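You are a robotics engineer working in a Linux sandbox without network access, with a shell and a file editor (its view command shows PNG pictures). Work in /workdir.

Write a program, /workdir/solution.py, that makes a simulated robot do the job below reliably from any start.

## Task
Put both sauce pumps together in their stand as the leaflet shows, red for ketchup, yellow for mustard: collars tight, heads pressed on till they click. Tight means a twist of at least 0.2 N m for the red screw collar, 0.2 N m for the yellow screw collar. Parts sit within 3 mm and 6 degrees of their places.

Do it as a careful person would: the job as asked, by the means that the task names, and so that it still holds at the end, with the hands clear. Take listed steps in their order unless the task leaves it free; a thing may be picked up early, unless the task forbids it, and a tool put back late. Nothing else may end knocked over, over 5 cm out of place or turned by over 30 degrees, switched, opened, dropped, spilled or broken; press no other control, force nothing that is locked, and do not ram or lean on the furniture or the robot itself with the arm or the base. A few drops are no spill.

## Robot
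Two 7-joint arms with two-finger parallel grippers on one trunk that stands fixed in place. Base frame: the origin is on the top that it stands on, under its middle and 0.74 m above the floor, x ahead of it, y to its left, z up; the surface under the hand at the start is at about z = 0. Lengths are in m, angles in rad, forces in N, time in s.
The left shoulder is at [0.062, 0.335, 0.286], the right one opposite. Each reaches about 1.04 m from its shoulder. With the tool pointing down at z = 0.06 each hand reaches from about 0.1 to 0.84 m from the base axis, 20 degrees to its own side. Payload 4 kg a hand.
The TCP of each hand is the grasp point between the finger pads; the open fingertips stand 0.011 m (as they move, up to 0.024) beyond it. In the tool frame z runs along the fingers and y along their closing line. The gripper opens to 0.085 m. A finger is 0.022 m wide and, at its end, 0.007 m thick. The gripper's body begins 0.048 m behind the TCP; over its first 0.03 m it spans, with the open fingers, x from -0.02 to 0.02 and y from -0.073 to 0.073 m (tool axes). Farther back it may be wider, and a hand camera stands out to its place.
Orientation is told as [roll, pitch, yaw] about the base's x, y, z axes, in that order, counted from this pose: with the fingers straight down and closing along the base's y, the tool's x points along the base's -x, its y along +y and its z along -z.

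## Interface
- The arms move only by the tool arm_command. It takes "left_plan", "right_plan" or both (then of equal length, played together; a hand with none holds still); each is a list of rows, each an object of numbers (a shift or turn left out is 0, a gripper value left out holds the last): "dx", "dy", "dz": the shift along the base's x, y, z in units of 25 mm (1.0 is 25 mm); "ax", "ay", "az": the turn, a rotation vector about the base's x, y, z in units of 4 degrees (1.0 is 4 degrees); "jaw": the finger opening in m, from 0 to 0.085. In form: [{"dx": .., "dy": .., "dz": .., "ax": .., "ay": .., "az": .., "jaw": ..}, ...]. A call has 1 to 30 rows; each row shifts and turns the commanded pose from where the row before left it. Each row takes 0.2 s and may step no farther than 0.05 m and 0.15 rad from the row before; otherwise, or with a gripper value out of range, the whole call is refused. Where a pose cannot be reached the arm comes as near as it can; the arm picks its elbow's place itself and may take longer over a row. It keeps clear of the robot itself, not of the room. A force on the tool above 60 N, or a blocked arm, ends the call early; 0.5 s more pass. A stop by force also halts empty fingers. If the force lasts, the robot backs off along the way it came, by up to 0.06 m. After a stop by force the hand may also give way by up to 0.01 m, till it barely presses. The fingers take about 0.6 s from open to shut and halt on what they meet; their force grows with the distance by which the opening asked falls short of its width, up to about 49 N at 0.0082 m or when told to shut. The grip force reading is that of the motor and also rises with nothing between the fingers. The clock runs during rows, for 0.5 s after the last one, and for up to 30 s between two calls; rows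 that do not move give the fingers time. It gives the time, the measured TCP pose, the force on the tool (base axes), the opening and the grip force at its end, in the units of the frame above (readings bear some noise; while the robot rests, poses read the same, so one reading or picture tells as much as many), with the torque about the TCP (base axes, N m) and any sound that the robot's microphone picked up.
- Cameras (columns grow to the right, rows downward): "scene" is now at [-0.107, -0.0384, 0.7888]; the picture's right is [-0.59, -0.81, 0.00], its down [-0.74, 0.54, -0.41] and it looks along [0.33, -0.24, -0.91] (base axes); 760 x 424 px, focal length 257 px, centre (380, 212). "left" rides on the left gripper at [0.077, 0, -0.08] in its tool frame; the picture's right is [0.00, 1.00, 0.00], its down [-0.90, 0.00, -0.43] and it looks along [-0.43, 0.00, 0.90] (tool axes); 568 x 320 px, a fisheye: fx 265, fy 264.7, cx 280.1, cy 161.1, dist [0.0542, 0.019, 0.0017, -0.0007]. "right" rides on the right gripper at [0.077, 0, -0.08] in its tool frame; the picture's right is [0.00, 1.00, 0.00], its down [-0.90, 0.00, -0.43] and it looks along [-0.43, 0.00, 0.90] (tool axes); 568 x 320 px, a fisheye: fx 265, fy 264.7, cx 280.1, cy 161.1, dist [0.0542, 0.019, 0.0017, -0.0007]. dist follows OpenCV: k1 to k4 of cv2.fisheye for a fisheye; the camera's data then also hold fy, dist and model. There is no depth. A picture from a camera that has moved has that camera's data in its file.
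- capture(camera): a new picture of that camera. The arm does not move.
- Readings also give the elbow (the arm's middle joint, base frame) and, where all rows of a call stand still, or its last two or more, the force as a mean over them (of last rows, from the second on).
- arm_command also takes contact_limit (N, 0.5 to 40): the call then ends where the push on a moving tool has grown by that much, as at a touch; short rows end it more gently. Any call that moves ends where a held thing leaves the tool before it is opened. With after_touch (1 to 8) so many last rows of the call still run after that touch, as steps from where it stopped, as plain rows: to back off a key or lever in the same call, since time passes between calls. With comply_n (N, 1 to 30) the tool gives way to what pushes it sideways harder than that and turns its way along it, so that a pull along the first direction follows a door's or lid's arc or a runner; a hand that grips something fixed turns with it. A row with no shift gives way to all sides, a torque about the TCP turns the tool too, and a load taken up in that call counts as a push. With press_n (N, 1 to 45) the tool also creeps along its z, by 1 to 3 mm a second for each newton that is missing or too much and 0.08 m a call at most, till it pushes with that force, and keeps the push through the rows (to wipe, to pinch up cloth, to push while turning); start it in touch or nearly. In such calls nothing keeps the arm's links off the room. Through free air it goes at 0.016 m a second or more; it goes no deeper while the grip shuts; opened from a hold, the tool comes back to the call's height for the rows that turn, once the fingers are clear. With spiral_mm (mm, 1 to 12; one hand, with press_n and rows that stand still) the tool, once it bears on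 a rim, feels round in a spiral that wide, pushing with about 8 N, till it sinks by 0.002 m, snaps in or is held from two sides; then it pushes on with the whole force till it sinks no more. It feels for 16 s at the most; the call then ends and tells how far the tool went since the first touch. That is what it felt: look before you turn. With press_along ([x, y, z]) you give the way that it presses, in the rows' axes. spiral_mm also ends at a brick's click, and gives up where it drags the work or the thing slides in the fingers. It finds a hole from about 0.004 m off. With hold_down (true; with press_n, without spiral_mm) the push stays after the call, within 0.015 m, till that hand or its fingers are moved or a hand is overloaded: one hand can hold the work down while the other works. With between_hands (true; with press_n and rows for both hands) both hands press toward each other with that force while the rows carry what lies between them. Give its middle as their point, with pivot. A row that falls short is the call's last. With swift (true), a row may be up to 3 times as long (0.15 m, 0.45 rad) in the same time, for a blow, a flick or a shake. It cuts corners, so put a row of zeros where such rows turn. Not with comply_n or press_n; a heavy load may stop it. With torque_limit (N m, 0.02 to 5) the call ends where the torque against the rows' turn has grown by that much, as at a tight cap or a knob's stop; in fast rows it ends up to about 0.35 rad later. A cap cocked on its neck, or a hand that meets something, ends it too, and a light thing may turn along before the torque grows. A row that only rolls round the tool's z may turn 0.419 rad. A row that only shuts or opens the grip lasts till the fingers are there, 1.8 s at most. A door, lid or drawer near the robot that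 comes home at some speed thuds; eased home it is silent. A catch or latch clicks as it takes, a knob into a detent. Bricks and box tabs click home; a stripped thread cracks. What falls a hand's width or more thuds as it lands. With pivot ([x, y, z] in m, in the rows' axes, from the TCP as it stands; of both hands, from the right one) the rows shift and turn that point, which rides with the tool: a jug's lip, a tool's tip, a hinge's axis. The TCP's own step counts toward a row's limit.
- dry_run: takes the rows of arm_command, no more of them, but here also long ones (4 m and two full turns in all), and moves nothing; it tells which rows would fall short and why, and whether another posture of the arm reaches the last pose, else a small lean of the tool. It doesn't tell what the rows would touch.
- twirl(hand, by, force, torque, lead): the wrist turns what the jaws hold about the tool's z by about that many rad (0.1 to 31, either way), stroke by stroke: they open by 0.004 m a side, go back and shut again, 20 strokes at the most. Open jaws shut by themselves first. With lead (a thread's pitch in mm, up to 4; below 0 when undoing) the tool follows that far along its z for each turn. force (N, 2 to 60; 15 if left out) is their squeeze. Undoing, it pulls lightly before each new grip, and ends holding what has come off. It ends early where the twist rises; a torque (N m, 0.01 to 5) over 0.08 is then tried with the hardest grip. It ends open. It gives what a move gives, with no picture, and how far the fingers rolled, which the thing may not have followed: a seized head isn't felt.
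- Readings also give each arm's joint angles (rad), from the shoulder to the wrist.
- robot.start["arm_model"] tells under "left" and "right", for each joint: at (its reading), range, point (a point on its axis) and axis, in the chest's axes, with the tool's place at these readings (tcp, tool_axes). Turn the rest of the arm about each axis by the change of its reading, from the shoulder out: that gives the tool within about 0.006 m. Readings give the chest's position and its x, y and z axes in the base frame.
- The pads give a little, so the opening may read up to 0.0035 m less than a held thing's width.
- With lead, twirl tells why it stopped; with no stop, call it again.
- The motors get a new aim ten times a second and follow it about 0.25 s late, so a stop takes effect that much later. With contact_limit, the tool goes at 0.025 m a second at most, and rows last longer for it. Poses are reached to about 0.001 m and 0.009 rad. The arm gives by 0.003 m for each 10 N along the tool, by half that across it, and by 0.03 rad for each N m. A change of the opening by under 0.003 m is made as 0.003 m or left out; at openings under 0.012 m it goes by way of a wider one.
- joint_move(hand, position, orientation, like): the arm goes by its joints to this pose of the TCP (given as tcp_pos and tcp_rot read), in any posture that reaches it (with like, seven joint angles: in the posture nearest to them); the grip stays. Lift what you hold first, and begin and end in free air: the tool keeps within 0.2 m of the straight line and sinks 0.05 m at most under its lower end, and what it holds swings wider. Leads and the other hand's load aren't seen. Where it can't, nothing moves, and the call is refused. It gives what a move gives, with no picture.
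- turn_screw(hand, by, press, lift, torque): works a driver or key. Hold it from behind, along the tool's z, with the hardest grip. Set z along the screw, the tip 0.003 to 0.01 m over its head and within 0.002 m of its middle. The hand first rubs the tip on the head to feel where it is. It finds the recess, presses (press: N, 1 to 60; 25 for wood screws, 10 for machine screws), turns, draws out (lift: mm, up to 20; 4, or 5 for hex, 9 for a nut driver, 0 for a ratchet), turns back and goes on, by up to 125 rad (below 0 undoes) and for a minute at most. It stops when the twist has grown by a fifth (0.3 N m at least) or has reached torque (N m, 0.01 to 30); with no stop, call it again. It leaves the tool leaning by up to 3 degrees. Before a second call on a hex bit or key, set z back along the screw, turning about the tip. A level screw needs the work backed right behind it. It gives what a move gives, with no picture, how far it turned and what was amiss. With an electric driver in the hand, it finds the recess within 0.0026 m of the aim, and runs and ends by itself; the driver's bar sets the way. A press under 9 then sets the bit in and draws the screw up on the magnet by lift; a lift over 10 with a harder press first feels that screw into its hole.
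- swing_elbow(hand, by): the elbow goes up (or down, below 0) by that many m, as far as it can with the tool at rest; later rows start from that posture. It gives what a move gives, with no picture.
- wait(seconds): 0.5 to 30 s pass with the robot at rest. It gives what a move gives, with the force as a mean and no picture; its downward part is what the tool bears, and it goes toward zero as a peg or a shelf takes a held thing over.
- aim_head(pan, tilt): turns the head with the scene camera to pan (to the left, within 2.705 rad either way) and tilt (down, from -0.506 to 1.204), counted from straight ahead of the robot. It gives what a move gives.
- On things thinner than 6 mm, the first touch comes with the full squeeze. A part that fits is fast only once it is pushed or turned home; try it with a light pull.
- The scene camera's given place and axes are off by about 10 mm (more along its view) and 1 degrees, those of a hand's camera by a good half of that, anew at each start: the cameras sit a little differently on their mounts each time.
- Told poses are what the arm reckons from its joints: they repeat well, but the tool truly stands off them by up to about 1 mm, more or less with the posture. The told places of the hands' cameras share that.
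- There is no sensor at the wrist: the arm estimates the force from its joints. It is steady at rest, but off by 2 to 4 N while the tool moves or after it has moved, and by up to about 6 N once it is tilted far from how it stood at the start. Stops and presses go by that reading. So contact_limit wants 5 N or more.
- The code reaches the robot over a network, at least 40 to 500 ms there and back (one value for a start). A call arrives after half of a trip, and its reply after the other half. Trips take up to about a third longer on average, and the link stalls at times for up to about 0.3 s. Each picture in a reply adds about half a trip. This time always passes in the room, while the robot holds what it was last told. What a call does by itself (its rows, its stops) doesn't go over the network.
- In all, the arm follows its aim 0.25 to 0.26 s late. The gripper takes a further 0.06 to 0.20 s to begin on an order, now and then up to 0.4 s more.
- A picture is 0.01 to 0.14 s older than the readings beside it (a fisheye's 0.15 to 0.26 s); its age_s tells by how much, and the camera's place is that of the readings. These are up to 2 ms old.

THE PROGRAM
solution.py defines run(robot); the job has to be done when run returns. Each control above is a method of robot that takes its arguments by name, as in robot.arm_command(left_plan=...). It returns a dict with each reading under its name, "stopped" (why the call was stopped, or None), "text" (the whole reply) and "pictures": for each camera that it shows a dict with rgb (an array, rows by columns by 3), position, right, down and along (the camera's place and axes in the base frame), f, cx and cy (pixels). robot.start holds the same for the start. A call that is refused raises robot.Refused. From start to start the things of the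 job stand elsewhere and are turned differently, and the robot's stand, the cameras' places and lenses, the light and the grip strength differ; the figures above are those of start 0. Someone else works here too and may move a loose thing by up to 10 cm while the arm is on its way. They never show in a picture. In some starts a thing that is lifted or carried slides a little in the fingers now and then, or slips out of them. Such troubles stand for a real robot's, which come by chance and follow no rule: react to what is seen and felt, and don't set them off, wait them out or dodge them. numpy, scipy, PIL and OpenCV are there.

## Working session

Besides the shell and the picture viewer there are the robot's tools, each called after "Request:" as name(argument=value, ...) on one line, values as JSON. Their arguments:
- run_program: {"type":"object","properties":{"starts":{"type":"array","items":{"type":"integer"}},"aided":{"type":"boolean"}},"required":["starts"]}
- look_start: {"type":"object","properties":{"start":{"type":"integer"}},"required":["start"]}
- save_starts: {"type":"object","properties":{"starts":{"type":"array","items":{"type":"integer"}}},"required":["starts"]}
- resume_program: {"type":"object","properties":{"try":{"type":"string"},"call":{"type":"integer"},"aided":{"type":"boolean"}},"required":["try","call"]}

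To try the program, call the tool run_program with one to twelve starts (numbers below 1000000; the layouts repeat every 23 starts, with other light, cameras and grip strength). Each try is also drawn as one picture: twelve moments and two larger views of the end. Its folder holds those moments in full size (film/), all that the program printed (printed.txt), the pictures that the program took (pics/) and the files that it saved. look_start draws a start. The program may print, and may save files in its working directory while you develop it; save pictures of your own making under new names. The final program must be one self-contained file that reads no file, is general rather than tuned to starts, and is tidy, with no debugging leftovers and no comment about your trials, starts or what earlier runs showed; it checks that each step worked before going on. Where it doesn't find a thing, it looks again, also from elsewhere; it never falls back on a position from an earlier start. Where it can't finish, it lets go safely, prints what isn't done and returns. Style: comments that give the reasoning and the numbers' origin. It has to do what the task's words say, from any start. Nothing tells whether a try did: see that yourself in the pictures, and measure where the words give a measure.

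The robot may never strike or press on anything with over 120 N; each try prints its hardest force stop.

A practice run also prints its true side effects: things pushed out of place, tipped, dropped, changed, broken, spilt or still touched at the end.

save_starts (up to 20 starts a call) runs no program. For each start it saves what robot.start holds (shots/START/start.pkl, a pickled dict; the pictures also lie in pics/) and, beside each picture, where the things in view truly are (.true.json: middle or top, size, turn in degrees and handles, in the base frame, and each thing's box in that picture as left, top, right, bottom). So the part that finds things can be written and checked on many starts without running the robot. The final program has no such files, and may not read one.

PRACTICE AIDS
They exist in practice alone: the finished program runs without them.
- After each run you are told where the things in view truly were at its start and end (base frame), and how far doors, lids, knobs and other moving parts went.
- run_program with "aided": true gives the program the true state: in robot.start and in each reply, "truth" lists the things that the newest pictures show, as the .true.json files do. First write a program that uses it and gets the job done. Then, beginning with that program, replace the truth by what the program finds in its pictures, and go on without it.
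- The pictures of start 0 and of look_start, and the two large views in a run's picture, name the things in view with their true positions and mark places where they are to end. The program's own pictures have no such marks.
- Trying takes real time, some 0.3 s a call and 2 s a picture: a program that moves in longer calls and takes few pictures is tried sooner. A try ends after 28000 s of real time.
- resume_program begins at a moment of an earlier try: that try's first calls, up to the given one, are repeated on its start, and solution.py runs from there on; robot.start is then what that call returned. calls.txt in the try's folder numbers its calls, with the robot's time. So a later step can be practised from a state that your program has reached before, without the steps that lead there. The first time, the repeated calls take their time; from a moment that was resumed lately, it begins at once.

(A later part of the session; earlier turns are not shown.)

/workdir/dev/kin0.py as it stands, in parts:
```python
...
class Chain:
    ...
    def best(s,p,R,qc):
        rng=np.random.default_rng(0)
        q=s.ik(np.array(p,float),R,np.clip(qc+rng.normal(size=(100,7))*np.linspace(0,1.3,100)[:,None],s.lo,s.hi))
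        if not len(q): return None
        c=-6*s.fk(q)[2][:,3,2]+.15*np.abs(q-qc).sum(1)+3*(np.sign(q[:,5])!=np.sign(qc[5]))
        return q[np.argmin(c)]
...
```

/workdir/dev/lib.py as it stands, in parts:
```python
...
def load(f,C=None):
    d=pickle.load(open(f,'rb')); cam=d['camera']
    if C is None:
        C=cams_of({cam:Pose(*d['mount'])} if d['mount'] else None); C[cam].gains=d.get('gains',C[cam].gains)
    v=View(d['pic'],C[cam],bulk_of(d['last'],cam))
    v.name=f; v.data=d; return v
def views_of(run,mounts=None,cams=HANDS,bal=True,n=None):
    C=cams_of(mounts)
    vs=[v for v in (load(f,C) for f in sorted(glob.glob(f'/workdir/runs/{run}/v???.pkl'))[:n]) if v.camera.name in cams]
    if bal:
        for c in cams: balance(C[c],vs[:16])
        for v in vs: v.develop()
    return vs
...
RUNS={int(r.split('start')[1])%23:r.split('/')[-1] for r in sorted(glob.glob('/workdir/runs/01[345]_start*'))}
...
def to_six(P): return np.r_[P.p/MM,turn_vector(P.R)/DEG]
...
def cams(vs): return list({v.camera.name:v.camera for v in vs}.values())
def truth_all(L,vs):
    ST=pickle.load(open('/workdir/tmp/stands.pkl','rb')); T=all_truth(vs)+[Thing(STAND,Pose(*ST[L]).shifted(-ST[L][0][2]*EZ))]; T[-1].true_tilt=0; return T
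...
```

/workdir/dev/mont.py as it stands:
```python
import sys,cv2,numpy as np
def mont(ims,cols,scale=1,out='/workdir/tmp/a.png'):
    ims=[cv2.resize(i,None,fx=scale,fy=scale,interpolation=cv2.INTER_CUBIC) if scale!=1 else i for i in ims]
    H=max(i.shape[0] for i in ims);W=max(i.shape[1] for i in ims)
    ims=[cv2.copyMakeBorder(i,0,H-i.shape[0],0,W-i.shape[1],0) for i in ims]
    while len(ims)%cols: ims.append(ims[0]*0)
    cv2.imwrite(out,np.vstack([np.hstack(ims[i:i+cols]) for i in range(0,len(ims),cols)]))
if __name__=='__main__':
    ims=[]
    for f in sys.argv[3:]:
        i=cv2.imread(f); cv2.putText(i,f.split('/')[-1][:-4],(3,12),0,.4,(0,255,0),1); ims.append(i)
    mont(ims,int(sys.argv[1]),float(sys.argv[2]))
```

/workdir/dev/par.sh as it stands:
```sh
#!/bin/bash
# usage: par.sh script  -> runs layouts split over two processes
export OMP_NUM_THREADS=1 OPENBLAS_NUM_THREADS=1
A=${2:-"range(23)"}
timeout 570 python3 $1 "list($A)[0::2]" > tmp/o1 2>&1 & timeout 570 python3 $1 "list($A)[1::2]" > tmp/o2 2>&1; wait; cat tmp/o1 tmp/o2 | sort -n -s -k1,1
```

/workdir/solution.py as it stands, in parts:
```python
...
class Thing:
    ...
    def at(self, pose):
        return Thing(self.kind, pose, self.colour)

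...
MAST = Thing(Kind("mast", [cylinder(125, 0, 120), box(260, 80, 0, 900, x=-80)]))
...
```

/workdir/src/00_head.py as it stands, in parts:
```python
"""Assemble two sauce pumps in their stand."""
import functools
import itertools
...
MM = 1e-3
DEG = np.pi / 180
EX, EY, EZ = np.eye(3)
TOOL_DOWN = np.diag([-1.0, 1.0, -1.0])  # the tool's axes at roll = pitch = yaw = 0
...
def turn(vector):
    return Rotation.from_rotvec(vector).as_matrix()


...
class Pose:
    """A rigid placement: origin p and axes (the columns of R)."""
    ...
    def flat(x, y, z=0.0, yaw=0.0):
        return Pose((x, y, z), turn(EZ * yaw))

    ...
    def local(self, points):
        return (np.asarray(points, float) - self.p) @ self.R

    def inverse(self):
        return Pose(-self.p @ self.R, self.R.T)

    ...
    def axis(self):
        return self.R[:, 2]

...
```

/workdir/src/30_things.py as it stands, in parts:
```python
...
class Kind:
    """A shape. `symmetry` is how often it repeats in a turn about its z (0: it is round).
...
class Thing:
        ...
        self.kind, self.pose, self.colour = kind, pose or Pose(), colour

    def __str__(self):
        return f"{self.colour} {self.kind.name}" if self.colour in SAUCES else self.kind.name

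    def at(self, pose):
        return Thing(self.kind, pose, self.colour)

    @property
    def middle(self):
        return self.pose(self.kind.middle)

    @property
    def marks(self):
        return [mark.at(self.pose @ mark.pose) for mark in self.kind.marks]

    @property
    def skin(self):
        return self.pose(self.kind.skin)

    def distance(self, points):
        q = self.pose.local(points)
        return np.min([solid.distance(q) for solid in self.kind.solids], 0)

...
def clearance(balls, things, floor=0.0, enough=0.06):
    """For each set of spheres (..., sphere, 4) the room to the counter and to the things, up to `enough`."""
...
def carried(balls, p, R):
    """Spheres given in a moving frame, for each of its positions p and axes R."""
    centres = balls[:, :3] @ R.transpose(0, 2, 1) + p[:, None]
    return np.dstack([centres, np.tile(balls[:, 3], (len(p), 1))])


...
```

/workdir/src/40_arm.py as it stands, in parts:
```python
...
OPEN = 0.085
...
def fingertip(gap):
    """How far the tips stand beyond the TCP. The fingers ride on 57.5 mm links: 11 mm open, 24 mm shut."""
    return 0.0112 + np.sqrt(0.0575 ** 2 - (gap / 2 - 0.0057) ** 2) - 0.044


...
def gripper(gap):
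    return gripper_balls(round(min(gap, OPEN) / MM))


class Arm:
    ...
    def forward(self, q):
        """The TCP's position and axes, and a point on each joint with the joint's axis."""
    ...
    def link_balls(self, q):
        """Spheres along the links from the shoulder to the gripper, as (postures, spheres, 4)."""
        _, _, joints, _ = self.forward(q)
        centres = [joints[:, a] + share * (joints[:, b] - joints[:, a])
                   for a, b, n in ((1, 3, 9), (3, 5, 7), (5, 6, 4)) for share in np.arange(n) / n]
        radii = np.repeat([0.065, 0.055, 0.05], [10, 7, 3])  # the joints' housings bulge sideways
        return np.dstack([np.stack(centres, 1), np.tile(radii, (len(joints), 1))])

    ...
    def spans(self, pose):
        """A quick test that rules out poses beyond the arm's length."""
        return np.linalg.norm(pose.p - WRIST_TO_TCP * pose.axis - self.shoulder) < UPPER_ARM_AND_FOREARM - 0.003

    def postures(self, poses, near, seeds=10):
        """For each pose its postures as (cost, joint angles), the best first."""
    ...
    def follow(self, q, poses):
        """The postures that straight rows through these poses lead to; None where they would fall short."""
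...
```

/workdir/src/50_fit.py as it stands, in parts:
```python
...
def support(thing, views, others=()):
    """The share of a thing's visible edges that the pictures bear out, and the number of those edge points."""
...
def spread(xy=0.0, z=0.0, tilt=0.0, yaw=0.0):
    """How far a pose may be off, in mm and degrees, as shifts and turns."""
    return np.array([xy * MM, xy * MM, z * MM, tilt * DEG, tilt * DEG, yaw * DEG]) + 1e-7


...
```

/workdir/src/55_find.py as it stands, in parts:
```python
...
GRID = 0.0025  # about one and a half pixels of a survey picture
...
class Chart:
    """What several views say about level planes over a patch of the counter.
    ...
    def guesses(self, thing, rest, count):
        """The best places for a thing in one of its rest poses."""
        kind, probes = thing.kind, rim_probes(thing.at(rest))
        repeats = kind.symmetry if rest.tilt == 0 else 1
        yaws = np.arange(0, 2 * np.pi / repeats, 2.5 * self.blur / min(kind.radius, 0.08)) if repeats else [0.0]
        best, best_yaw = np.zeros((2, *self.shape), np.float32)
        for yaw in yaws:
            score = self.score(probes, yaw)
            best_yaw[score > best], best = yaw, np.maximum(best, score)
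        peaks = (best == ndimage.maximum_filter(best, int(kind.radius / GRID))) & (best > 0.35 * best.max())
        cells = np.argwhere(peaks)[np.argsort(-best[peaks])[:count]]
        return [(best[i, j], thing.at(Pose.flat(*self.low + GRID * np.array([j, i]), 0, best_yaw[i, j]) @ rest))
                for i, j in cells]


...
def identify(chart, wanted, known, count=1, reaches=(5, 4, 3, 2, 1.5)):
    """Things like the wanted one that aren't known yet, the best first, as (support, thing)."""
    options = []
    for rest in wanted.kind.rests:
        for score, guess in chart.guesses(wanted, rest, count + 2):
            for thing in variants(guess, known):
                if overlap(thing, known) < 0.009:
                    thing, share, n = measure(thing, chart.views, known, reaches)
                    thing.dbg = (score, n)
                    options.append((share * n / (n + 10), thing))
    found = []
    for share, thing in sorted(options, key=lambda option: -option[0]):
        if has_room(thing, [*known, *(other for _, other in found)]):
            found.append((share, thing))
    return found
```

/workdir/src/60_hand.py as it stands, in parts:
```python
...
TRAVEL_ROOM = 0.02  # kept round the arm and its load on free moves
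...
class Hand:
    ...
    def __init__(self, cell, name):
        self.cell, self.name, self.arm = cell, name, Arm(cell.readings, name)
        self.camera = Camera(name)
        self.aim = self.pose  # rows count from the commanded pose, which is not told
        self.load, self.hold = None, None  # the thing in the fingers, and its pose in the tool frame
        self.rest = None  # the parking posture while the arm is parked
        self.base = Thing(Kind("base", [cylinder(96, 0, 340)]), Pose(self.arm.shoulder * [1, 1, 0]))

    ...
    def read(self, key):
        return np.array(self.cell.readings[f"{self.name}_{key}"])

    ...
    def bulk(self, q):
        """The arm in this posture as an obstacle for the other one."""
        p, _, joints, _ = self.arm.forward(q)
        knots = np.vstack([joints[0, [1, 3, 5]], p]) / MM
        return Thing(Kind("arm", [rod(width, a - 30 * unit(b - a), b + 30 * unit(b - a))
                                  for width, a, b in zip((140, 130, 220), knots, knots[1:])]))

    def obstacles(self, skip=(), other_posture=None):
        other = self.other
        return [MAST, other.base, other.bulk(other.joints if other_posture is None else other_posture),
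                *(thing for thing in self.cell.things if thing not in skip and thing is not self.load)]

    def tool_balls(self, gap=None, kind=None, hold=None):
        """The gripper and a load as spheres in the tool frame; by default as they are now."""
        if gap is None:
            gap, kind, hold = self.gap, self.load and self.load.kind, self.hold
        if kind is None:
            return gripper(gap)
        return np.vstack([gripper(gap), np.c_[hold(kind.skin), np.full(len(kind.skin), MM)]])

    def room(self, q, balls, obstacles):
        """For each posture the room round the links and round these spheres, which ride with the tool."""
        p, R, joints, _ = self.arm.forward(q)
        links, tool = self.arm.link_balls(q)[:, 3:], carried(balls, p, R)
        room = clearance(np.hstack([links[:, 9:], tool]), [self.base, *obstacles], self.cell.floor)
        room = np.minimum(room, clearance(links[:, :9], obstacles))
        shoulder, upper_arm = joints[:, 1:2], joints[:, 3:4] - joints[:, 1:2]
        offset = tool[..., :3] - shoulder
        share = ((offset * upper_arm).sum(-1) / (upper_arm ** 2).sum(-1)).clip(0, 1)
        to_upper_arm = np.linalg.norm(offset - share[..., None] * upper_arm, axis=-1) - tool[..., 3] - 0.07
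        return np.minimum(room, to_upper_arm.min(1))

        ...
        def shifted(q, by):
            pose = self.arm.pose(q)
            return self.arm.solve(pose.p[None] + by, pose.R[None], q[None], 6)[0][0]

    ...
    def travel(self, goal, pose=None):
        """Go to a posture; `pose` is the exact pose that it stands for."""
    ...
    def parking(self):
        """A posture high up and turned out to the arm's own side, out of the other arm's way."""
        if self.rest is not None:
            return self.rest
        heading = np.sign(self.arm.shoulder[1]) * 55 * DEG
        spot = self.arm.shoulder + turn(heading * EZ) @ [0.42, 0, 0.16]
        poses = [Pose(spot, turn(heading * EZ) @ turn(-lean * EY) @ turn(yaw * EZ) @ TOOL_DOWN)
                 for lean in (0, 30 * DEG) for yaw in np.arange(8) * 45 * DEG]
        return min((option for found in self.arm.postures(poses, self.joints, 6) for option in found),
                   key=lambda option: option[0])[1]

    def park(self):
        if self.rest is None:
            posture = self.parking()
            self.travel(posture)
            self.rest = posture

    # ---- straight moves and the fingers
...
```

```bash
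cd /workdir && python3 - <<'E'
import re
s=open('src/55_find.py').read()
s=s.replace("                    thing.dbg = (score, n)\n","")
s=s.replace("for score, guess in chart.guesses(wanted, rest, count + 2):","for guess in chart.guesses(wanted, rest, count + 2):")
s=s.replace("""        return [(best[i, j], thing.at(Pose.flat(*self.low + GRID * np.array([j, i]), 0, best_yaw[i, j]) @ rest))
                for i, j in cells]""","""        return [thing.at(Pose.flat(*self.low + GRID * np.array([j, i]), 0, best_yaw[i, j]) @ rest) for i, j in cells]""")
open('src/55_find.py','w').write(s)
E
cat > tmp/boot.py <<'E'
exec(open('dev/lib.py').read())
M=pickle.load(open('tmp/mounts.pkl','rb'))
COUNTER=np.array([(-.1,-.8),(1.2,.8)])
MOUNT=np.array([5*MM,5*MM,10*MM,.6*DEG,.6*DEG,.6*DEG])
PLATE=Kind("plate",BOARDS[0].solids[:1],2)
for L in eval(sys.argv[1]):
    vs=views_of(RUNS[L]); T=truth_all(L,vs); t0=time.time()
    ch=Chart(vs,*COUNTER,[MAST],0.006)
    marks=[]
    for w,n in ((Thing(LEAFLET),1),(Thing(PLATE,None,'blue'),2),(Thing(LID,None,'red'),1),(Thing(LID,None,'yellow'),1)):
        marks+=ch.guesses(w,w.kind.rests[0],n)
        if w.kind is LEAFLET: ch=Chart(vs,*COUNTER,[MAST]+marks,0.006)
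    def err(x): return min([np.linalg.norm((x.middle-t.middle)[:2]) for t in T if t.colour==x.colour and (t.kind is x.kind or x.kind is PLATE)]+[.999])*1000
    out=' '.join(f'{err(x):.0f}' for x in marks)
    fit([([m],spread(10,.1,.1,8)) for m in marks[1:]],vs,marks[:1],(12,8,6,4,3,2),{c:MOUNT for c in cams(vs)})
    out+=' -> '+' '.join(f'{err(x):.0f}/{support(x,vs,marks[:1])[0]*100:.0f}' for x in marks[1:])
    print(L,out,*[to_six(c.mount).round(1)-np.round(M[L][c.name],1) for c in cams(vs)],f'{time.time()-t0:.0f}s',flush=True)
E
dev/par.sh tmp/boot.py
```

```text
0 18 5 4 5 4 -> 0/91 1/92 1/80 1/78 [ 0.5 -0.3  0.1 -0.1  0.   0. ] [ 0.2 -0.4 -0.1 -0.2  0.  -0.1] 3s
1 9 473 9 5 6 -> 470/95 0/90 2/72 1/80 [ 0.4 -0.3 -0.1 -0.1  0.1  0.1] [-0.3 -0.1  0.9 -0.2  0.1  0. ] 4s
2 999 431 5 5 3 -> 429/90 2/79 2/71 1/71 [0.4 0.  0.1 0.  0.  0. ] [-0.5  0.4  0.   0.   0.   0. ] 3s
3 17 2 481 4 4 -> 1/89 484/84 1/79 1/77 [ 0.7 -0.7 -0.3 -0.1  0.   0. ] [ 0.8 -0.1 -0.4 -0.1 -0.1  0. ] 3s
4 28 482 2 1 3 -> 477/92 1/81 2/77 1/74 [0.1 0.1 0.  0.  0.1 0. ] [-0.1 -0.1  0.2 -0.1  0.   0.1] 3s
5 8 495 2 4 2 -> 499/86 1/93 2/69 1/78 [-0.9  1.6  0.2  0.1  0.1  0. ] [-0.5  0.  -0.2  0.   0.   0. ] 3s
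6 13 1 456 1 3 -> 2/87 459/83 2/73 1/73 [ 0.1 -0.4 -0.2 -0.1  0.2  0. ] [ 0.2  0.4  0.2 -0.1  0.1  0.1] 3s
7 5 6 513 8 3 -> 0/90 508/85 1/73 1/74 [ 0.2 -0.3 -0.4 -0.1  0.1  0.1] [ 0.4  1.1  0.4 -0.1  0.   0. ] 3s
8 4 482 4 2 1 -> 482/94 0/91 1/74 1/73 [-0.3  0.8  0.3  0.   0.1  0. ] [-0.7 -0.6  0.2 -0.2  0.   0. ] 3s
9 1 501 6 7 8 -> 501/82 1/83 3/66 1/72 [ 0.2  0.4 -0.1  0.   0.   0. ] [-0.1  0.3  0.1 -0.1  0.   0. ] 3s
10 13 499 2 5 2 -> 500/90 2/85 3/68 2/81 [ 0.3 -1.1 -0.4 -0.1  0.1  0.1] [0.5 0.  0.1 0.  0.  0.1] 3s
11 3 449 3 3 3 -> 449/93 0/83 1/74 1/77 [-0.1  1.3  0.6  0.1  0.1  0. ] [-0.4  0.4  0.2  0.   0.   0. ] 3s
12 999 999 999 14 8 -> 999/87 999/85 2/75 2/73 [ 1.3  0.5 -0.6  0.  -0.1  0. ] [ 0.8 -0.2  0.2  0.  -0.   0. ] 3s
13 1 3 1 7 2 -> 1/90 1/73 2/51 2/64 [-1.1  1.7  0.4  0.1  0.1  0. ] [ 0.2 -0.2  0.  -0.1 -0.1  0. ] 3s
14 17 4 2 4 7 -> 0/90 1/80 1/69 1/81 [ 0.7  0.4  0.5 -0.1  0.1  0. ] [ 0.1  1.1  0.9  0.  -0.1 -0.1] 4s
15 3 9 4 7 9 -> 1/81 1/86 3/72 1/71 [ 0.   0.7  0.1 -0.1  0.   0. ] [-0.7  0.7  0.3 -0.1  0.   0. ] 3s
16 12 524 4 5 3 -> 527/91 1/91 2/72 1/74 [-0.5  1.3  0.1  0.1  0.1 -0.1] [-0.8  0.   0.1  0.   0.   0. ] 4s
17 5 999 999 4 5 -> 999/94 999/88 2/78 0/77 [ 0.3 -0.6 -0.6 -0.1  0.   0. ] [ 0.2  0.4 -0.2 -0.1  0.   0. ] 3s
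18 5 7 476 6 7 -> 1/90 482/89 1/75 1/77 [ 0.3  0.2  0.8 -0.1  0.   0. ] [0.  1.4 0.5 0.  0.  0. ] 3s
19 12 9 458 10 8 -> 1/84 452/80 2/76 1/71 [0.4 0.1 0.3 0.  0.  0. ] [-0.3  0.2  0.2 -0.1  0.1  0. ] 3s
20 5 999 999 17 13 -> 999/69 999/71 3/71 1/79 [-0.2 -1.7 -1.1 -0.1  0.   0. ] [ 0.8 -1.4 -0.5 -0.1  0.   0.1] 3s
21 17 484 2 6 3 -> 483/91 0/85 2/65 2/72 [-0.8  1.5  0.4  0.   0.1 -0.1] [-0.8 -0.1  0.  -0.1  0.  -0.1] 3s
22 3 520 5 4 2 -> 518/92 0/88 1/63 1/75 [ 0.3  0.3  0.6 -0.1  0.1  0.1] [-0.4  1.2  0.3  0.   0.   0. ] 3s
```

```bash
cd /workdir; ls runs/008_start3 runs/012_start3 | head -40; grep -h -i spiral runs/0*/calls.txt | head -5; grep -h -i -A3 "spiral\|felt round\|since the first" runs/00[89]*/printed.txt runs/01[0-2]*/printed.txt | cut -c1-300 | head -30; tail -5 runs/012_start3/calls.txt | cut -c1-250; cat dev/base0.py
```

```text
runs/008_start3:
ball_in.pkl
ball_in.png
ball_over.pkl
ball_over.png
ball_post.pkl
ball_post.png
barrel_in.pkl
barrel_in.png
barrel_over.pkl
barrel_over.png
barrel_post.pkl
barrel_post.png
calls.txt
collar0.pkl
collar0.png
collar1.pkl
collar1.png
film
film.png
jar_in.pkl
jar_in.png
jar_over.pkl
jar_over.png
jar_post.pkl
jar_post.png
lid_in.pkl
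lid_in.png
lid_over.pkl
lid_over.png
lid_post.pkl
lid_post.png
pics
plunger_in.pkl
plunger_in.png
plunger_over.pkl
plunger_over.png
plunger_post.pkl
plunger_post.png
printed.txt
   >> [0.4505, -0.0021, 0.095] [0.004, -0.003, -0.021] F [3.7, -0.2, 8.1] M [0.54, 0.38, 0.95] 0.058 [('the right tool went since the first touch', [-0.0001, -0.0009, -0.0009])]
   short by -0.0007676706731428312 took 20.9
      T sauce jar [0.45, -0.002, 0.056] -91.0 0 [0.006, 0.106]
   jaw 0.07 -> 0.07 0.1 [0.7, 1.2, 0.8]
--
   >> [0.4499, -0.0033, 0.1331] [-0.002, 0.002, -1.498] F [0.7, 1.1, 2.8] M [-0.25, 0.14, -0.05] 0.0353 [('the right tool went since the first touch', [-0.0006, -0.002, -0.0077]), ('stopped in row 2 (right hand)', 'it sank and bears again, or is held from two sides; the commanded pose is now the mea
   short by -0.002376193901151513 took 9.0
      T red jar lid [0.45, -0.003, 0.111] 89.0 0 [0.099, 0.124]
   jaw 0.048 -> 0.0484 0.0 [1.5, 1.2, 1.1]
235 449.5 s wait
236 449.7 s capture
237 453.1 s joint_move
238 454.4 s wait
239 454.6 s capture
import numpy as np, cv2, time, pickle
from scipy.spatial.transform import Rotation as Rot
R0=np.diag([-1.,1,-1])
def rz(a): return Rot.from_rotvec([0,0,a]).as_matrix()
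def rot(v): return Rot.from_rotvec(v).as_matrix()
class X:
    def __init__(s,robot):
        s.r=robot; s.last=robot.start; s.n=0; s.log=[]; s.cmd={h:s.pose(h) for h in ('left','right')}
    def pose(s,h):
        return np.array(s.last[h+'_tcp_pos']), Rot.from_euler('xyz',s.last[h+'_tcp_rot']).as_matrix()@R0
    def call(s,name,**k):
        t=time.time()
        r=getattr(s.r,name)(**k)
        if 'left_tcp_pos' in r: s.last=r
        s.n+=1
        if r.get('stopped'): print('STOP',s.n,r['stopped'])
        return r
    def rows(s,h,p,R,step=.04,ang=.12,jaw=None):
        p0,Rc=s.cmd[h]
        if np.abs(p0-s.pose(h)[0]).max()>.0012 or np.linalg.norm(Rot.from_matrix(Rc@s.pose(h)[1].T).as_rotvec())>.012: p0,Rc=s.pose(h); print('  resync')
        s.cmd[h]=(np.array(p,float),R); dp=np.array(p)-p0; w=Rot.from_matrix(R@Rc.T).as_rotvec()
        n=max(1,int(np.ceil(max(np.linalg.norm(dp)/step,np.linalg.norm(w)/ang))))
        d=dp/n/.025; a=np.degrees(w)/n/4
        row=dict(dx=d[0],dy=d[1],dz=d[2],ax=a[0],ay=a[1],az=a[2])
        if jaw is not None: row['jaw']=jaw
        return [{k:float(v) for k,v in row.items()} for _ in range(n)]
    def go(s,h,p,R,step=.04,jaw=None,**k):
        rows=s.rows(h,p,R,step,jaw=jaw)
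        while rows:
            r=s.call('arm_command',**{h+'_plan':rows[:30]},**k); rows=rows[30:]
            if r['stopped']: break
        p1,R1=s.pose(h)
        print('  err',np.round((p1-p)*1000,1),np.round(np.degrees(Rot.from_matrix(R1@R.T).as_rotvec()),2),r[h+'_contact_force'])
        return r
    def snap(s,cam,tag):
        r=s.call('capture',camera=cam)
        pic=dict(r['pictures'][cam]); pic['rgb']=np.array(pic['rgb'])
        pickle.dump(dict(pic=pic,last={k:v for k,v in s.last.items() if k!='pictures'},truth=r.get('truth')),open(f'{tag}.pkl','wb'))
        cv2.imwrite(f'{tag}.png',pic['rgb'][:,:,::-1])
        return r
CAM_P=np.array([.077,0,-.08])
def look_pose(target,d,dist,up=None):
    """tool pose with camera looking along d at target from dist; picture's down = up-projected"""
    d=np.array(d,float); d/=np.linalg.norm(d)
    dn=np.array(up,float); dn-=d*(dn@d); dn/=np.linalg.norm(dn)
    rt=np.cross(dn,d)
    C=np.array([[0,1,0],[-.902,0,-.4317],[-.4317,0,.902]]).T
    R=np.array([rt,dn,d]).T@C.T
    u,_,v=np.linalg.svd(R); R=u@v
    return np.array(target)-d*dist-R@CAM_P,R
```

```bash
cd /workdir && grep -h -B1 -A1 "since the first" runs/00[89]*/printed.txt | cut -c1-700; cd runs/008_start3 && python3 ../../dev/mont.py 3 0.75 jar_over.png lid_over.png barrel_over.png ball_over.png ball_post.png spring_over.png spring_post.png plunger_over.png plunger_post.png; ls /workdir/tmp/a.png; cat ../../dev/mont.py
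```

```text
      T sauce jar [0.45, -0.002, 0.111] -90.0 0 [0.061, 0.161]
   >> [0.4505, -0.0021, 0.095] [0.004, -0.003, -0.021] F [3.7, -0.2, 8.1] M [0.54, 0.38, 0.95] 0.058 [('the right tool went since the first touch', [-0.0001, -0.0009, -0.0009])]
   short by -0.0007676706731428312 took 20.9
--
STOP 30 stopped in row 2 (right hand): it sank and bears again, or is held from two sides; the commanded pose is now the measured one
   >> [0.4499, -0.0033, 0.1331] [-0.002, 0.002, -1.498] F [0.7, 1.1, 2.8] M [-0.25, 0.14, -0.05] 0.0353 [('the right tool went since the first touch', [-0.0006, -0.002, -0.0077]), ('stopped in row 2 (right hand)', 'it sank and bears again, or is held from two sides; the commanded pose is now the measured one')]
   short by -0.002376193901151513 took 9.0
/workdir/tmp/a.png
import sys,cv2,numpy as np
def mont(ims,cols,scale=1,out='/workdir/tmp/a.png'):
    ims=[cv2.resize(i,None,fx=scale,fy=scale,interpolation=cv2.INTER_CUBIC) if scale!=1 else i for i in ims]
    H=max(i.shape[0] for i in ims);W=max(i.shape[1] for i in ims)
    ims=[cv2.copyMakeBorder(i,0,H-i.shape[0],0,W-i.shape[1],0) for i in ims]
    while len(ims)%cols: ims.append(ims[0]*0)
    cv2.imwrite(out,np.vstack([np.hstack(ims[i:i+cols]) for i in range(0,len(ims),cols)]))
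if __name__=='__main__':
    ims=[]
    for f in sys.argv[3:]:
        i=cv2.imread(f); cv2.putText(i,f.split('/')[-1][:-4],(3,12),0,.4,(0,255,0),1); ims.append(i)
    mont(ims,int(sys.argv[1]),float(sys.argv[2]))
```

View /workdir/tmp/a.png

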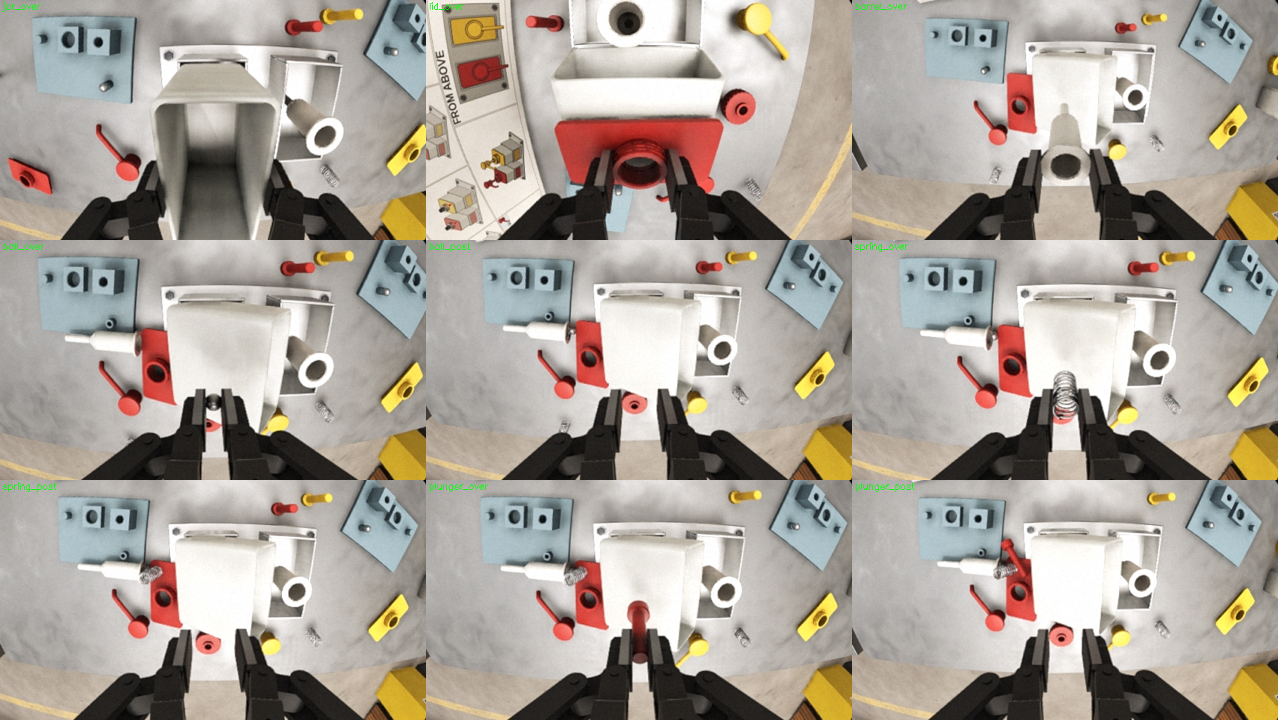

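```bash
cd /workdir && ls runs/009_start3/*.png runs/010_start3/*.png runs/011_start3/*.png runs/012_start3/*.png | xargs -n1 basename | tr '\n' ' '; cd runs/009_start3 && python3 ../../dev/mont.py 3 0.75 barrel_over.png barrel_post.png ball_over.png ball_post.png spring_over.png spring_post.png plunger_over.png plunger_post.png ../010_start3/collar_over.png
```

```text
ball_in.png ball_over.png ball_post.png barrel_in.png barrel_over.png barrel_post.png film.png jar_in.png jar_over.png jar_post.png lid_in.png lid_over.png lid_post.png plunger_in.png plunger_over.png spring_in.png spring_over.png spring_post.png film.png p1.png p2.png stem0.png stem1.png c0.png c1.png c2.png c3.png film.png film.png h0.png h1.png h2.png h3.png h4.png h5.png h6.png k11.png k14.png k17.png k2.png k20.png k23.png k5.png k8.png [ WARN:0@0.040] global loadsave.cpp:275 findDecoder imread_('plunger_post.png'): can't open/read file: check file path/integrity
[ WARN:0@0.040] global loadsave.cpp:275 findDecoder imread_('../010_start3/collar_over.png'): can't open/read file: check file path/integrity
Traceback (most recent call last):
  File "/workdir/runs/009_start3/../../dev/mont.py", line 12, in <module>
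    mont(ims,int(sys.argv[1]),float(sys.argv[2]))
    ~~~~^^^^^^^^^^^^^^^^^^^^^^^^^^^^^^^^^^^^^^^^^
  File "/workdir/runs/009_start3/../../dev/mont.py", line 3, in mont
    ims=[cv2.resize(i,None,fx=scale,fy=scale,interpolation=cv2.INTER_CUBIC) if scale!=1 else i for i in ims]
         ~~~~~~~~~~^^^^^^^^^^^^^^^^^^^^^^^^^^^^^^^^^^^^^^^^^^^^^^^^^^^^^^^^
cv2.error: OpenCV(4.12.0) /io/opencv/modules/imgproc/src/resize.cpp:4208: error: (-215:Assertion failed) !ssize.empty() in function 'resize'
```

View /workdir/tmp/a.png

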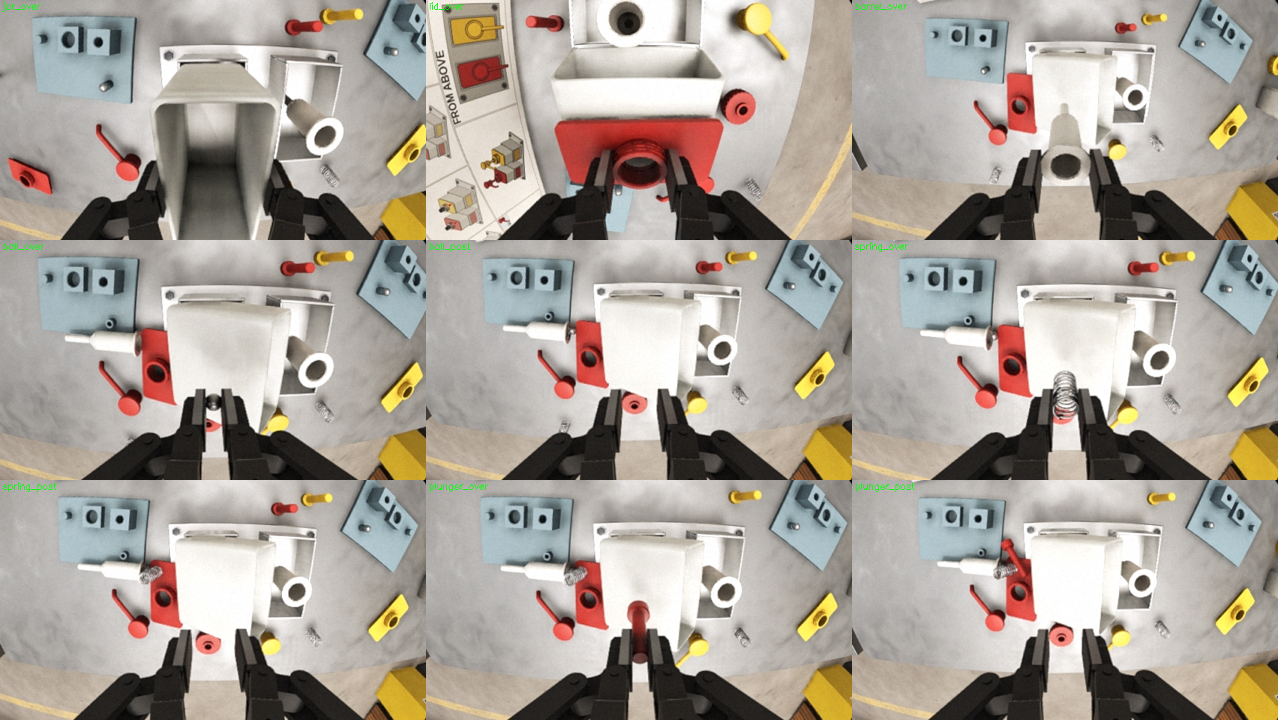

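```bash
cd /workdir && python3 - <<'E'
s=open('src/60_hand.py').read()
s=s.replace('''    def room(self, q, balls, obstacles):
        """For each posture the room round the links and round these spheres, which ride with the tool."""
        p, R, joints, _ = self.arm.forward(q)
        links, tool = self.arm.link_balls(q)[:, 3:], carried(balls, p, R)
        room = clearance(np.hstack([links[:, 9:], tool]), [self.base, *obstacles], self.cell.floor)
''','''    def room(self, q, balls, obstacles, floor=None):
        """For each posture the room round the links and round these spheres, which ride with the tool."""
        p, R, joints, _ = self.arm.forward(q)
        links, tool = self.arm.link_balls(q)[:, 3:], carried(balls, p, R)
        floor = self.cell.floor if floor is None else floor
        room = clearance(np.hstack([links[:, 9:], tool]), [self.base, *obstacles], floor)
''')
s=s.replace('''    def obstacles(self, skip=(), other_posture=None):
        other = self.other
        return [MAST, other.base, other.bulk(other.joints if other_posture is None else other_posture),
                *(thing for thing in self.cell.things if thing not in skip and thing is not self.load)]
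''','''    def obstacles(self):
        return [MAST, self.other.base, self.other.bulk(self.other.joints), *self.cell.things]
''')
s=s.replace('''    def tool_balls(self, gap=None, kind=None, hold=None):
        """The gripper and a load as spheres in the tool frame; by default as they are now."""
        if gap is None:
            gap, kind, hold = self.gap, self.load and self.load.kind, self.hold
        if kind is None:
            return gripper(gap)
        return np.vstack([gripper(gap), np.c_[hold(kind.skin), np.full(len(kind.skin), MM)]])
''','''    def tool_balls(self):
        """The gripper and its load as spheres in the tool frame."""
        return np.vstack([gripper(self.gap), *([self.load.at(self.hold).balls] if self.load else [])])
''')
s=s.replace('''        if self.rest is not None:
            return self.rest
        heading''','''        if self.parked:
            return self.joints
        heading''')
s=s.replace('''        if self.rest is None:
            posture = self.parking()
            self.travel(posture)
            self.rest = posture
''','''        if not self.parked:
            self.travel(self.parking())
            self.parked = True
''')
s=s.replace("        self.rest = None  # the parking posture while the arm is parked\n","        self.parked = False\n")
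s=s.replace("        self.rest = None\n","        self.parked = False\n")
open('src/60_hand.py','w').write(s)
s=open('src/30_things.py').read()
s=s.replace('''    def distance(self, points):
        q = self.pose.local(points)''','''    @property
    def balls(self):
        return np.insert(self.skin, 3, 0.0, axis=1)

    def distance(self, points):
        q = self.pose.local(points)''')
open('src/30_things.py','w').write(s)
E
cat > src/65_plan.py <<'E'


# ---------------------------------------------------------------- grips, places, and the choice among them

FINGER_ROOM = 0.0014  # the least room round a finger; the ball's tee leaves little more
TAKING = ((0.020, 0), (0.009, 4))  # how much wider than a part the fingers come down, and what that costs
LETTING_GO = 0.009
BLOCKER_COST = 100  # costs are about seconds, and clearing a thing away takes a minute and has its risks


class Grip:
    """The tool's pose in a part's frame, and the width between the pads."""

    def __init__(self, tool, width, cost=0.0):
        self.tool, self.width, self.cost = tool, width, cost


def side_grips(kind, width, band, heights, headings=(0,), spots=(0,), cost=0):
    """The ways to close the pads on the band of a part between two heights; in mm and degrees.

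    The tool leans about its closing line; `heights` are those of the pads' lowest corner, `spots` lie along y.
    """
    line, part = np.outer(np.arange(band[0] + 0.5, band[1]), EZ), Thing(kind)
    for lean, (k, height), beyond in itertools.product(range(-90, 91, 15), enumerate(heights), (7, 4, 0, -3)):
        tips = Pose((-np.sign(lean) * beyond, 0, height + 11 * abs(np.sin(lean * DEG))), turn(lean * DEG * EY) @ TOOL_DOWN)
        across, _, behind = tips.local(line).T
        touch = ((np.abs(across) < 9) & (behind < -2) & (behind > -35)).sum()  # a pad is 22 by 37 mm
        if touch < min(len(line), 4) or beyond and not lean:
            continue
        price = cost + 1.5 * k + 0.2 * abs(lean) + 6 * (1 - min(touch / min(len(line), 12), 1)) + 0.05 * abs(beyond)
        tcp = Pose(tips.p * MM - fingertip(width * MM) * tips.axis, tips.R)
        for heading, spot in itertools.product(headings, spots):
            tool = Pose.flat(0, spot * MM, 0, heading * DEG) @ tcp
            if clearance(carried(gripper((width + 6) * MM), tool.p[None], tool.R[None]), [part], -1)[0] > FINGER_ROOM:
                yield Grip(tool, width * MM, price + 0.1 * abs(spot))


@functools.cache
def grips(kind):
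    """All grips on a kind of part. The widths are what the fingers read."""
    ways = {JAR: [(58, (60, 100), (70, 82), (90,), (0, -25, 25)),
                  (2.5, (80, 100), (85,), (0,), (-53.8, 53.8), 12)],  # by an end wall, where the sides are out of reach
            LID: [(35.6, (10, 25), (12,), range(0, 180, 15))],
            BARREL: [(33.5, (110, 113), (104, 98))],
            BALL: [(12, (3, 9), (1, 2))],
            SPRING: [(17.6, (0, 40), (28, 22))],
            PLUNGER: [(10.5, (11, 66), (45, 35, 28))],
            COLLAR: [(44.5, (0, 18), (5, 9))],
            HEAD: [(35.5, (25, 30), (12, 18), range(0, 360, 15))]}
    return [grip for way in ways[kind] for grip in side_grips(kind, *way)]


def equivalents(pose, kind):
    """The poses in which a thing of this kind looks the same."""
    n = kind.symmetry or 18
    return [pose @ Pose(R=turn(2 * np.pi * k / n * EZ)) for k in range(n)]


class Place:
    """Where a part goes: upright, `depth` below a point of its host, the mouth. In mm and degrees.

    The part may be let go up to `drop` above its place, by a tool that leans by up to `lean`.
    """

    def __init__(self, host, mouth, depth, drop=0, lean=60, yaw=None):
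        self.host, self.mouth, self.depth = host, np.multiply(mouth, MM), depth * MM
        self.drop, self.lean, self.yaw = drop * MM, lean * DEG, yaw

    @property
    def pose(self):
        yaw = self.host.pose.yaw if self.yaw is None else self.yaw
        return Pose.flat(*self.host.pose(self.mouth) - self.depth * EZ, yaw)

    def pose_near(self, pose, kind):
        """Of the equivalent poses in this place, the one that is least turned from a given one."""
        twist = (self.pose.inverse() @ pose).yaw
        if kind.symmetry:
            twist = round(twist * kind.symmetry / (2 * np.pi)) * 2 * np.pi / kind.symmetry
        return self.pose @ Pose(R=turn(twist * EZ))


class Visit:
    """A way straight down to a tool pose and up again, to take a part or to leave it."""

    def __init__(self, part, grip, tool, opening, cost, place=None, drop=0.0):
        self.part, self.grip, self.tool, self.opening = part, grip, tool, opening
        self.cost, self.place, self.drop = cost, place, drop
        self.hand = self.top = self.posture = None
        self.blockers, self.seconds = [], 0.0


class Planner:
    """Chooses hand and grip for one part. `loose` things may be cleared out of the way; all others stay."""

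    def __init__(self, cell, part, loose):
        self.cell, self.part = cell, part
        self.loose = [thing for thing in loose if thing is not part]
        self.fixed = [thing for thing in cell.things if thing is not part and thing not in loose]
        self.robot = {hand: [MAST, hand.other.base, hand.other.bulk(hand.other.parking())] for hand in cell.hands}

    def _crowding(self, tools, part, grip, opening):
        """For each tool pose, what it costs to have the fingers there, open and shut; infinite if they can't be."""
        p, R = np.array([tool.p for tool in tools]), np.array([tool.R for tool in tools])
        opened, shut = (carried(gripper(gap), p, R) for gap in (opening, grip.width))
        both = np.hstack([opened, shut])
        fixed = np.minimum(clearance(both, self.fixed, 0, 0.01), clearance(opened, [part], 0, 0.01))
        loose = clearance(both, self.loose, -1, 0.012)
        beside = clearance(both, [thing for thing in self.fixed if thing.kind in (STAND, LEAFLET)], -1, 0.008)
        cost = 600 * (0.012 - loose.clip(0)) + 600 * (0.008 - beside) + BLOCKER_COST * (loose < 0.003)
        return np.where(fixed > FINGER_ROOM, cost, np.inf)

    def _usable(self, pose, grip, lean):
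        tools = [turned @ grip.tool for turned in equivalents(pose, self.part.kind)]
        return [tool for tool in tools if -tool.axis[2] > np.cos(lean + 5 * DEG)
                and any(hand.arm.spans(tool) for hand in self.cell.hands)]

    def takings(self, grip):
        """The ways to take the part with a grip, as far as the gripper alone decides."""
        tools, visits = self._usable(self.part.pose, grip, 75 * DEG), []
        for margin, price in TAKING if tools else ():
            opening = min(grip.width + margin, OPEN)
            visits += [Visit(self.part, grip, tool, opening, cost + price + 6 * (1 + tool.axis[2]))
                       for tool, cost in zip(tools, self._crowding(tools, self.part, grip, opening)) if cost < np.inf]
        return visits

    def leavings(self, grip, places):
        """Likewise to leave it, from the least height at which the fingers have room."""
        visits, opening = [], grip.width + LETTING_GO
        for place in places:
            tools, part = self._usable(place.pose, grip, place.lean), self.part.at(place.pose)
            for drop in np.arange(0, place.drop + MM / 2, MM) if tools else ():
                raised = [tool.shifted(drop * EZ) for tool in tools]
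                if place.drop and self._crowding(raised[:1], part, grip, opening)[0] == np.inf:
                    continue
                visits += [Visit(part, grip, tool, opening, cost, place, drop)
                           for tool, cost in zip(raised, self._crowding(raised, part, grip, opening)) if cost < np.inf]
                break
        return visits

    def _complete(self, hand, visit, posture):
        """The visit with the arm's way up from this posture, and what stands in that way; None if there is none."""
        grip, tool = visit.grip, visit.tool
        load = self.part.at(grip.tool.inverse()).balls
        fingers = np.vstack([gripper(visit.opening), gripper(grip.width)])
        rises = np.arange(0, 0.3, 0.01)
        p, R = tool.p + np.outer(rises, EZ), np.tile(tool.R, (len(rises), 1, 1))
        everything = carried(np.vstack([gripper(OPEN), fingers, load]), p, R)
        free = clearance(everything, self.fixed + self.loose, self.cell.floor, 0.03) > TRAVEL_ROOM + 0.002
        free &= clearance(carried(fingers, p, R), [visit.part], 0, 0.03) > TRAVEL_ROOM
        free &= rises > (visit.place.depth - visit.drop + 0.025 if visit.place else 0)
        n = free.argmax() + 1
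        path = hand.arm.follow(posture, [Pose(p[n - 1], tool.R)]) if free.any() else None
        if path is None or hand.room(path, fingers, self.robot[hand], -1).min() < 0.01:
            return None
        column = carried(fingers, p[:n], R[:n])
        if min(clearance(column, self.fixed).min(), clearance(column[:, :len(fingers) // 2], [visit.part]).min()) < FINGER_ROOM:
            return None
        links = hand.arm.link_balls(path)[:, 3:]
        if clearance(links, self.fixed).min() < 0.01:
            return None
        swept = np.hstack([column, carried(load, p[:n], R[:n])])[0 if visit.place else 1:]
        done = copy.copy(visit)
        done.hand, done.top, done.posture = hand, Pose(p[n - 1], tool.R), path[-1]
        done.blockers = [thing for thing in self.loose if min(clearance(links, [thing], -1).min() - 0.007,
                                                              clearance(column, [thing], -1).min(),
                                                              clearance(swept, [thing], -1).min() + 0.002) < 0.003]
        done.cost = visit.cost % BLOCKER_COST + BLOCKER_COST * len(done.blockers)
        return done

    def best_visit(self, hand, visits, near, limit=np.inf):
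        """The visit that is best for a hand that comes from the posture `near`."""
        visits = sorted((visit for visit in visits if visit.cost < limit and hand.arm.spans(visit.tool)),
                        key=lambda visit: visit.cost)[:36]
        found = hand.arm.postures([visit.tool for visit in visits], near, 8)
        options = [(visit.cost + seconds, seconds, visit, q) for visit, some in zip(visits, found) for seconds, q in some]
        best = None
        for total, seconds, visit, q in sorted(options, key=lambda option: option[0])[:25]:
            if best and total >= best.cost + best.seconds:
                break
            done = self._complete(hand, visit, q)
            if done and (not best or done.cost + seconds < best.cost + best.seconds):
                best, done.seconds = done, seconds
        return best

    def transfer(self, places):
        """The best pair of visits that takes the part to one of the places; None if there is none."""
        options = [(grip.cost + min(visit.cost for visit in takings), grip, takings)
                   for grip in grips(self.part.kind)
                   if any(-grip.tool.axis[2] > np.cos(place.lean + DEG) for place in places)
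                   for takings in [self.takings(grip)] if takings]
        best, best_total, limit = None, np.inf, np.inf
        for cost, grip, takings in sorted(options, key=lambda option: option[0]):
            if cost > limit:
                break
            leavings = self.leavings(grip, places)
            if cost + min((visit.cost for visit in leavings), default=np.inf) >= limit:
                continue
            for hand in self.cell.hands:
                take = self.best_visit(hand, takings, hand.joints, limit - grip.cost)
                leave = take and self.best_visit(hand, leavings, take.posture, limit - grip.cost - take.cost)
                if leave:
                    cost = grip.cost + take.cost + leave.cost
                    total = cost + 0.5 * (take.seconds + leave.seconds + 8 * (not hand.other.parked))
                    if total < best_total:
                        best, best_total, limit = (take, leave), total, min(limit, cost + 2)
        return best
E
sed -i 's/^import functools/import copy\nimport functools/' src/00_head.py
```

```text
(no output)
```

```bash
cd /workdir && ls -la src && tail -5 src/65_plan.py && head -5 src/00_head.py && grep -n "parked\|def obstacles\|def tool_balls" src/60_hand.py
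```

```text
total 92
drwxr-xr-x 2 agent agent  4096 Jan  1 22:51 .
drwxr-xr-x 9 agent agent  4096 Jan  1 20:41 ..
-rw-r--r-- 1 agent agent  2694 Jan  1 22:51 00_head.py
-rw-r--r-- 1 agent agent  6752 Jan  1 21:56 10_solids.py
-rw-r--r-- 1 agent agent  4926 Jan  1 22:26 20_view.py
-rw-r--r-- 1 agent agent  3184 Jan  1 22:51 30_things.py
-rw-r--r-- 1 agent agent  2954 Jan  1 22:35 35_parts.py
-rw-r--r-- 1 agent agent  7850 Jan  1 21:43 40_arm.py
-rw-r--r-- 1 agent agent  8294 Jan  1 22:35 50_fit.py
-rw-r--r-- 1 agent agent 11898 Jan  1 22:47 55_find.py
-rw-r--r-- 1 agent agent 10501 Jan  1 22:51 60_hand.py
-rw-r--r-- 1 agent agent 11591 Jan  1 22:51 65_plan.py
                    cost = grip.cost + take.cost + leave.cost
                    total = cost + 0.5 * (take.seconds + leave.seconds + 8 * (not hand.other.parked))
                    if total < best_total:
                        best, best_total, limit = (take, leave), total, min(limit, cost + 2)
        return best
"""Assemble two sauce pumps in their stand."""
import copy
import functools
import itertools

50:        self.parked = False
86:    def obstacles(self):
89:    def tool_balls(self):
152:        self.parked = False
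176:        if self.parked:
186:        if not self.parked:
188:            self.parked = True
```

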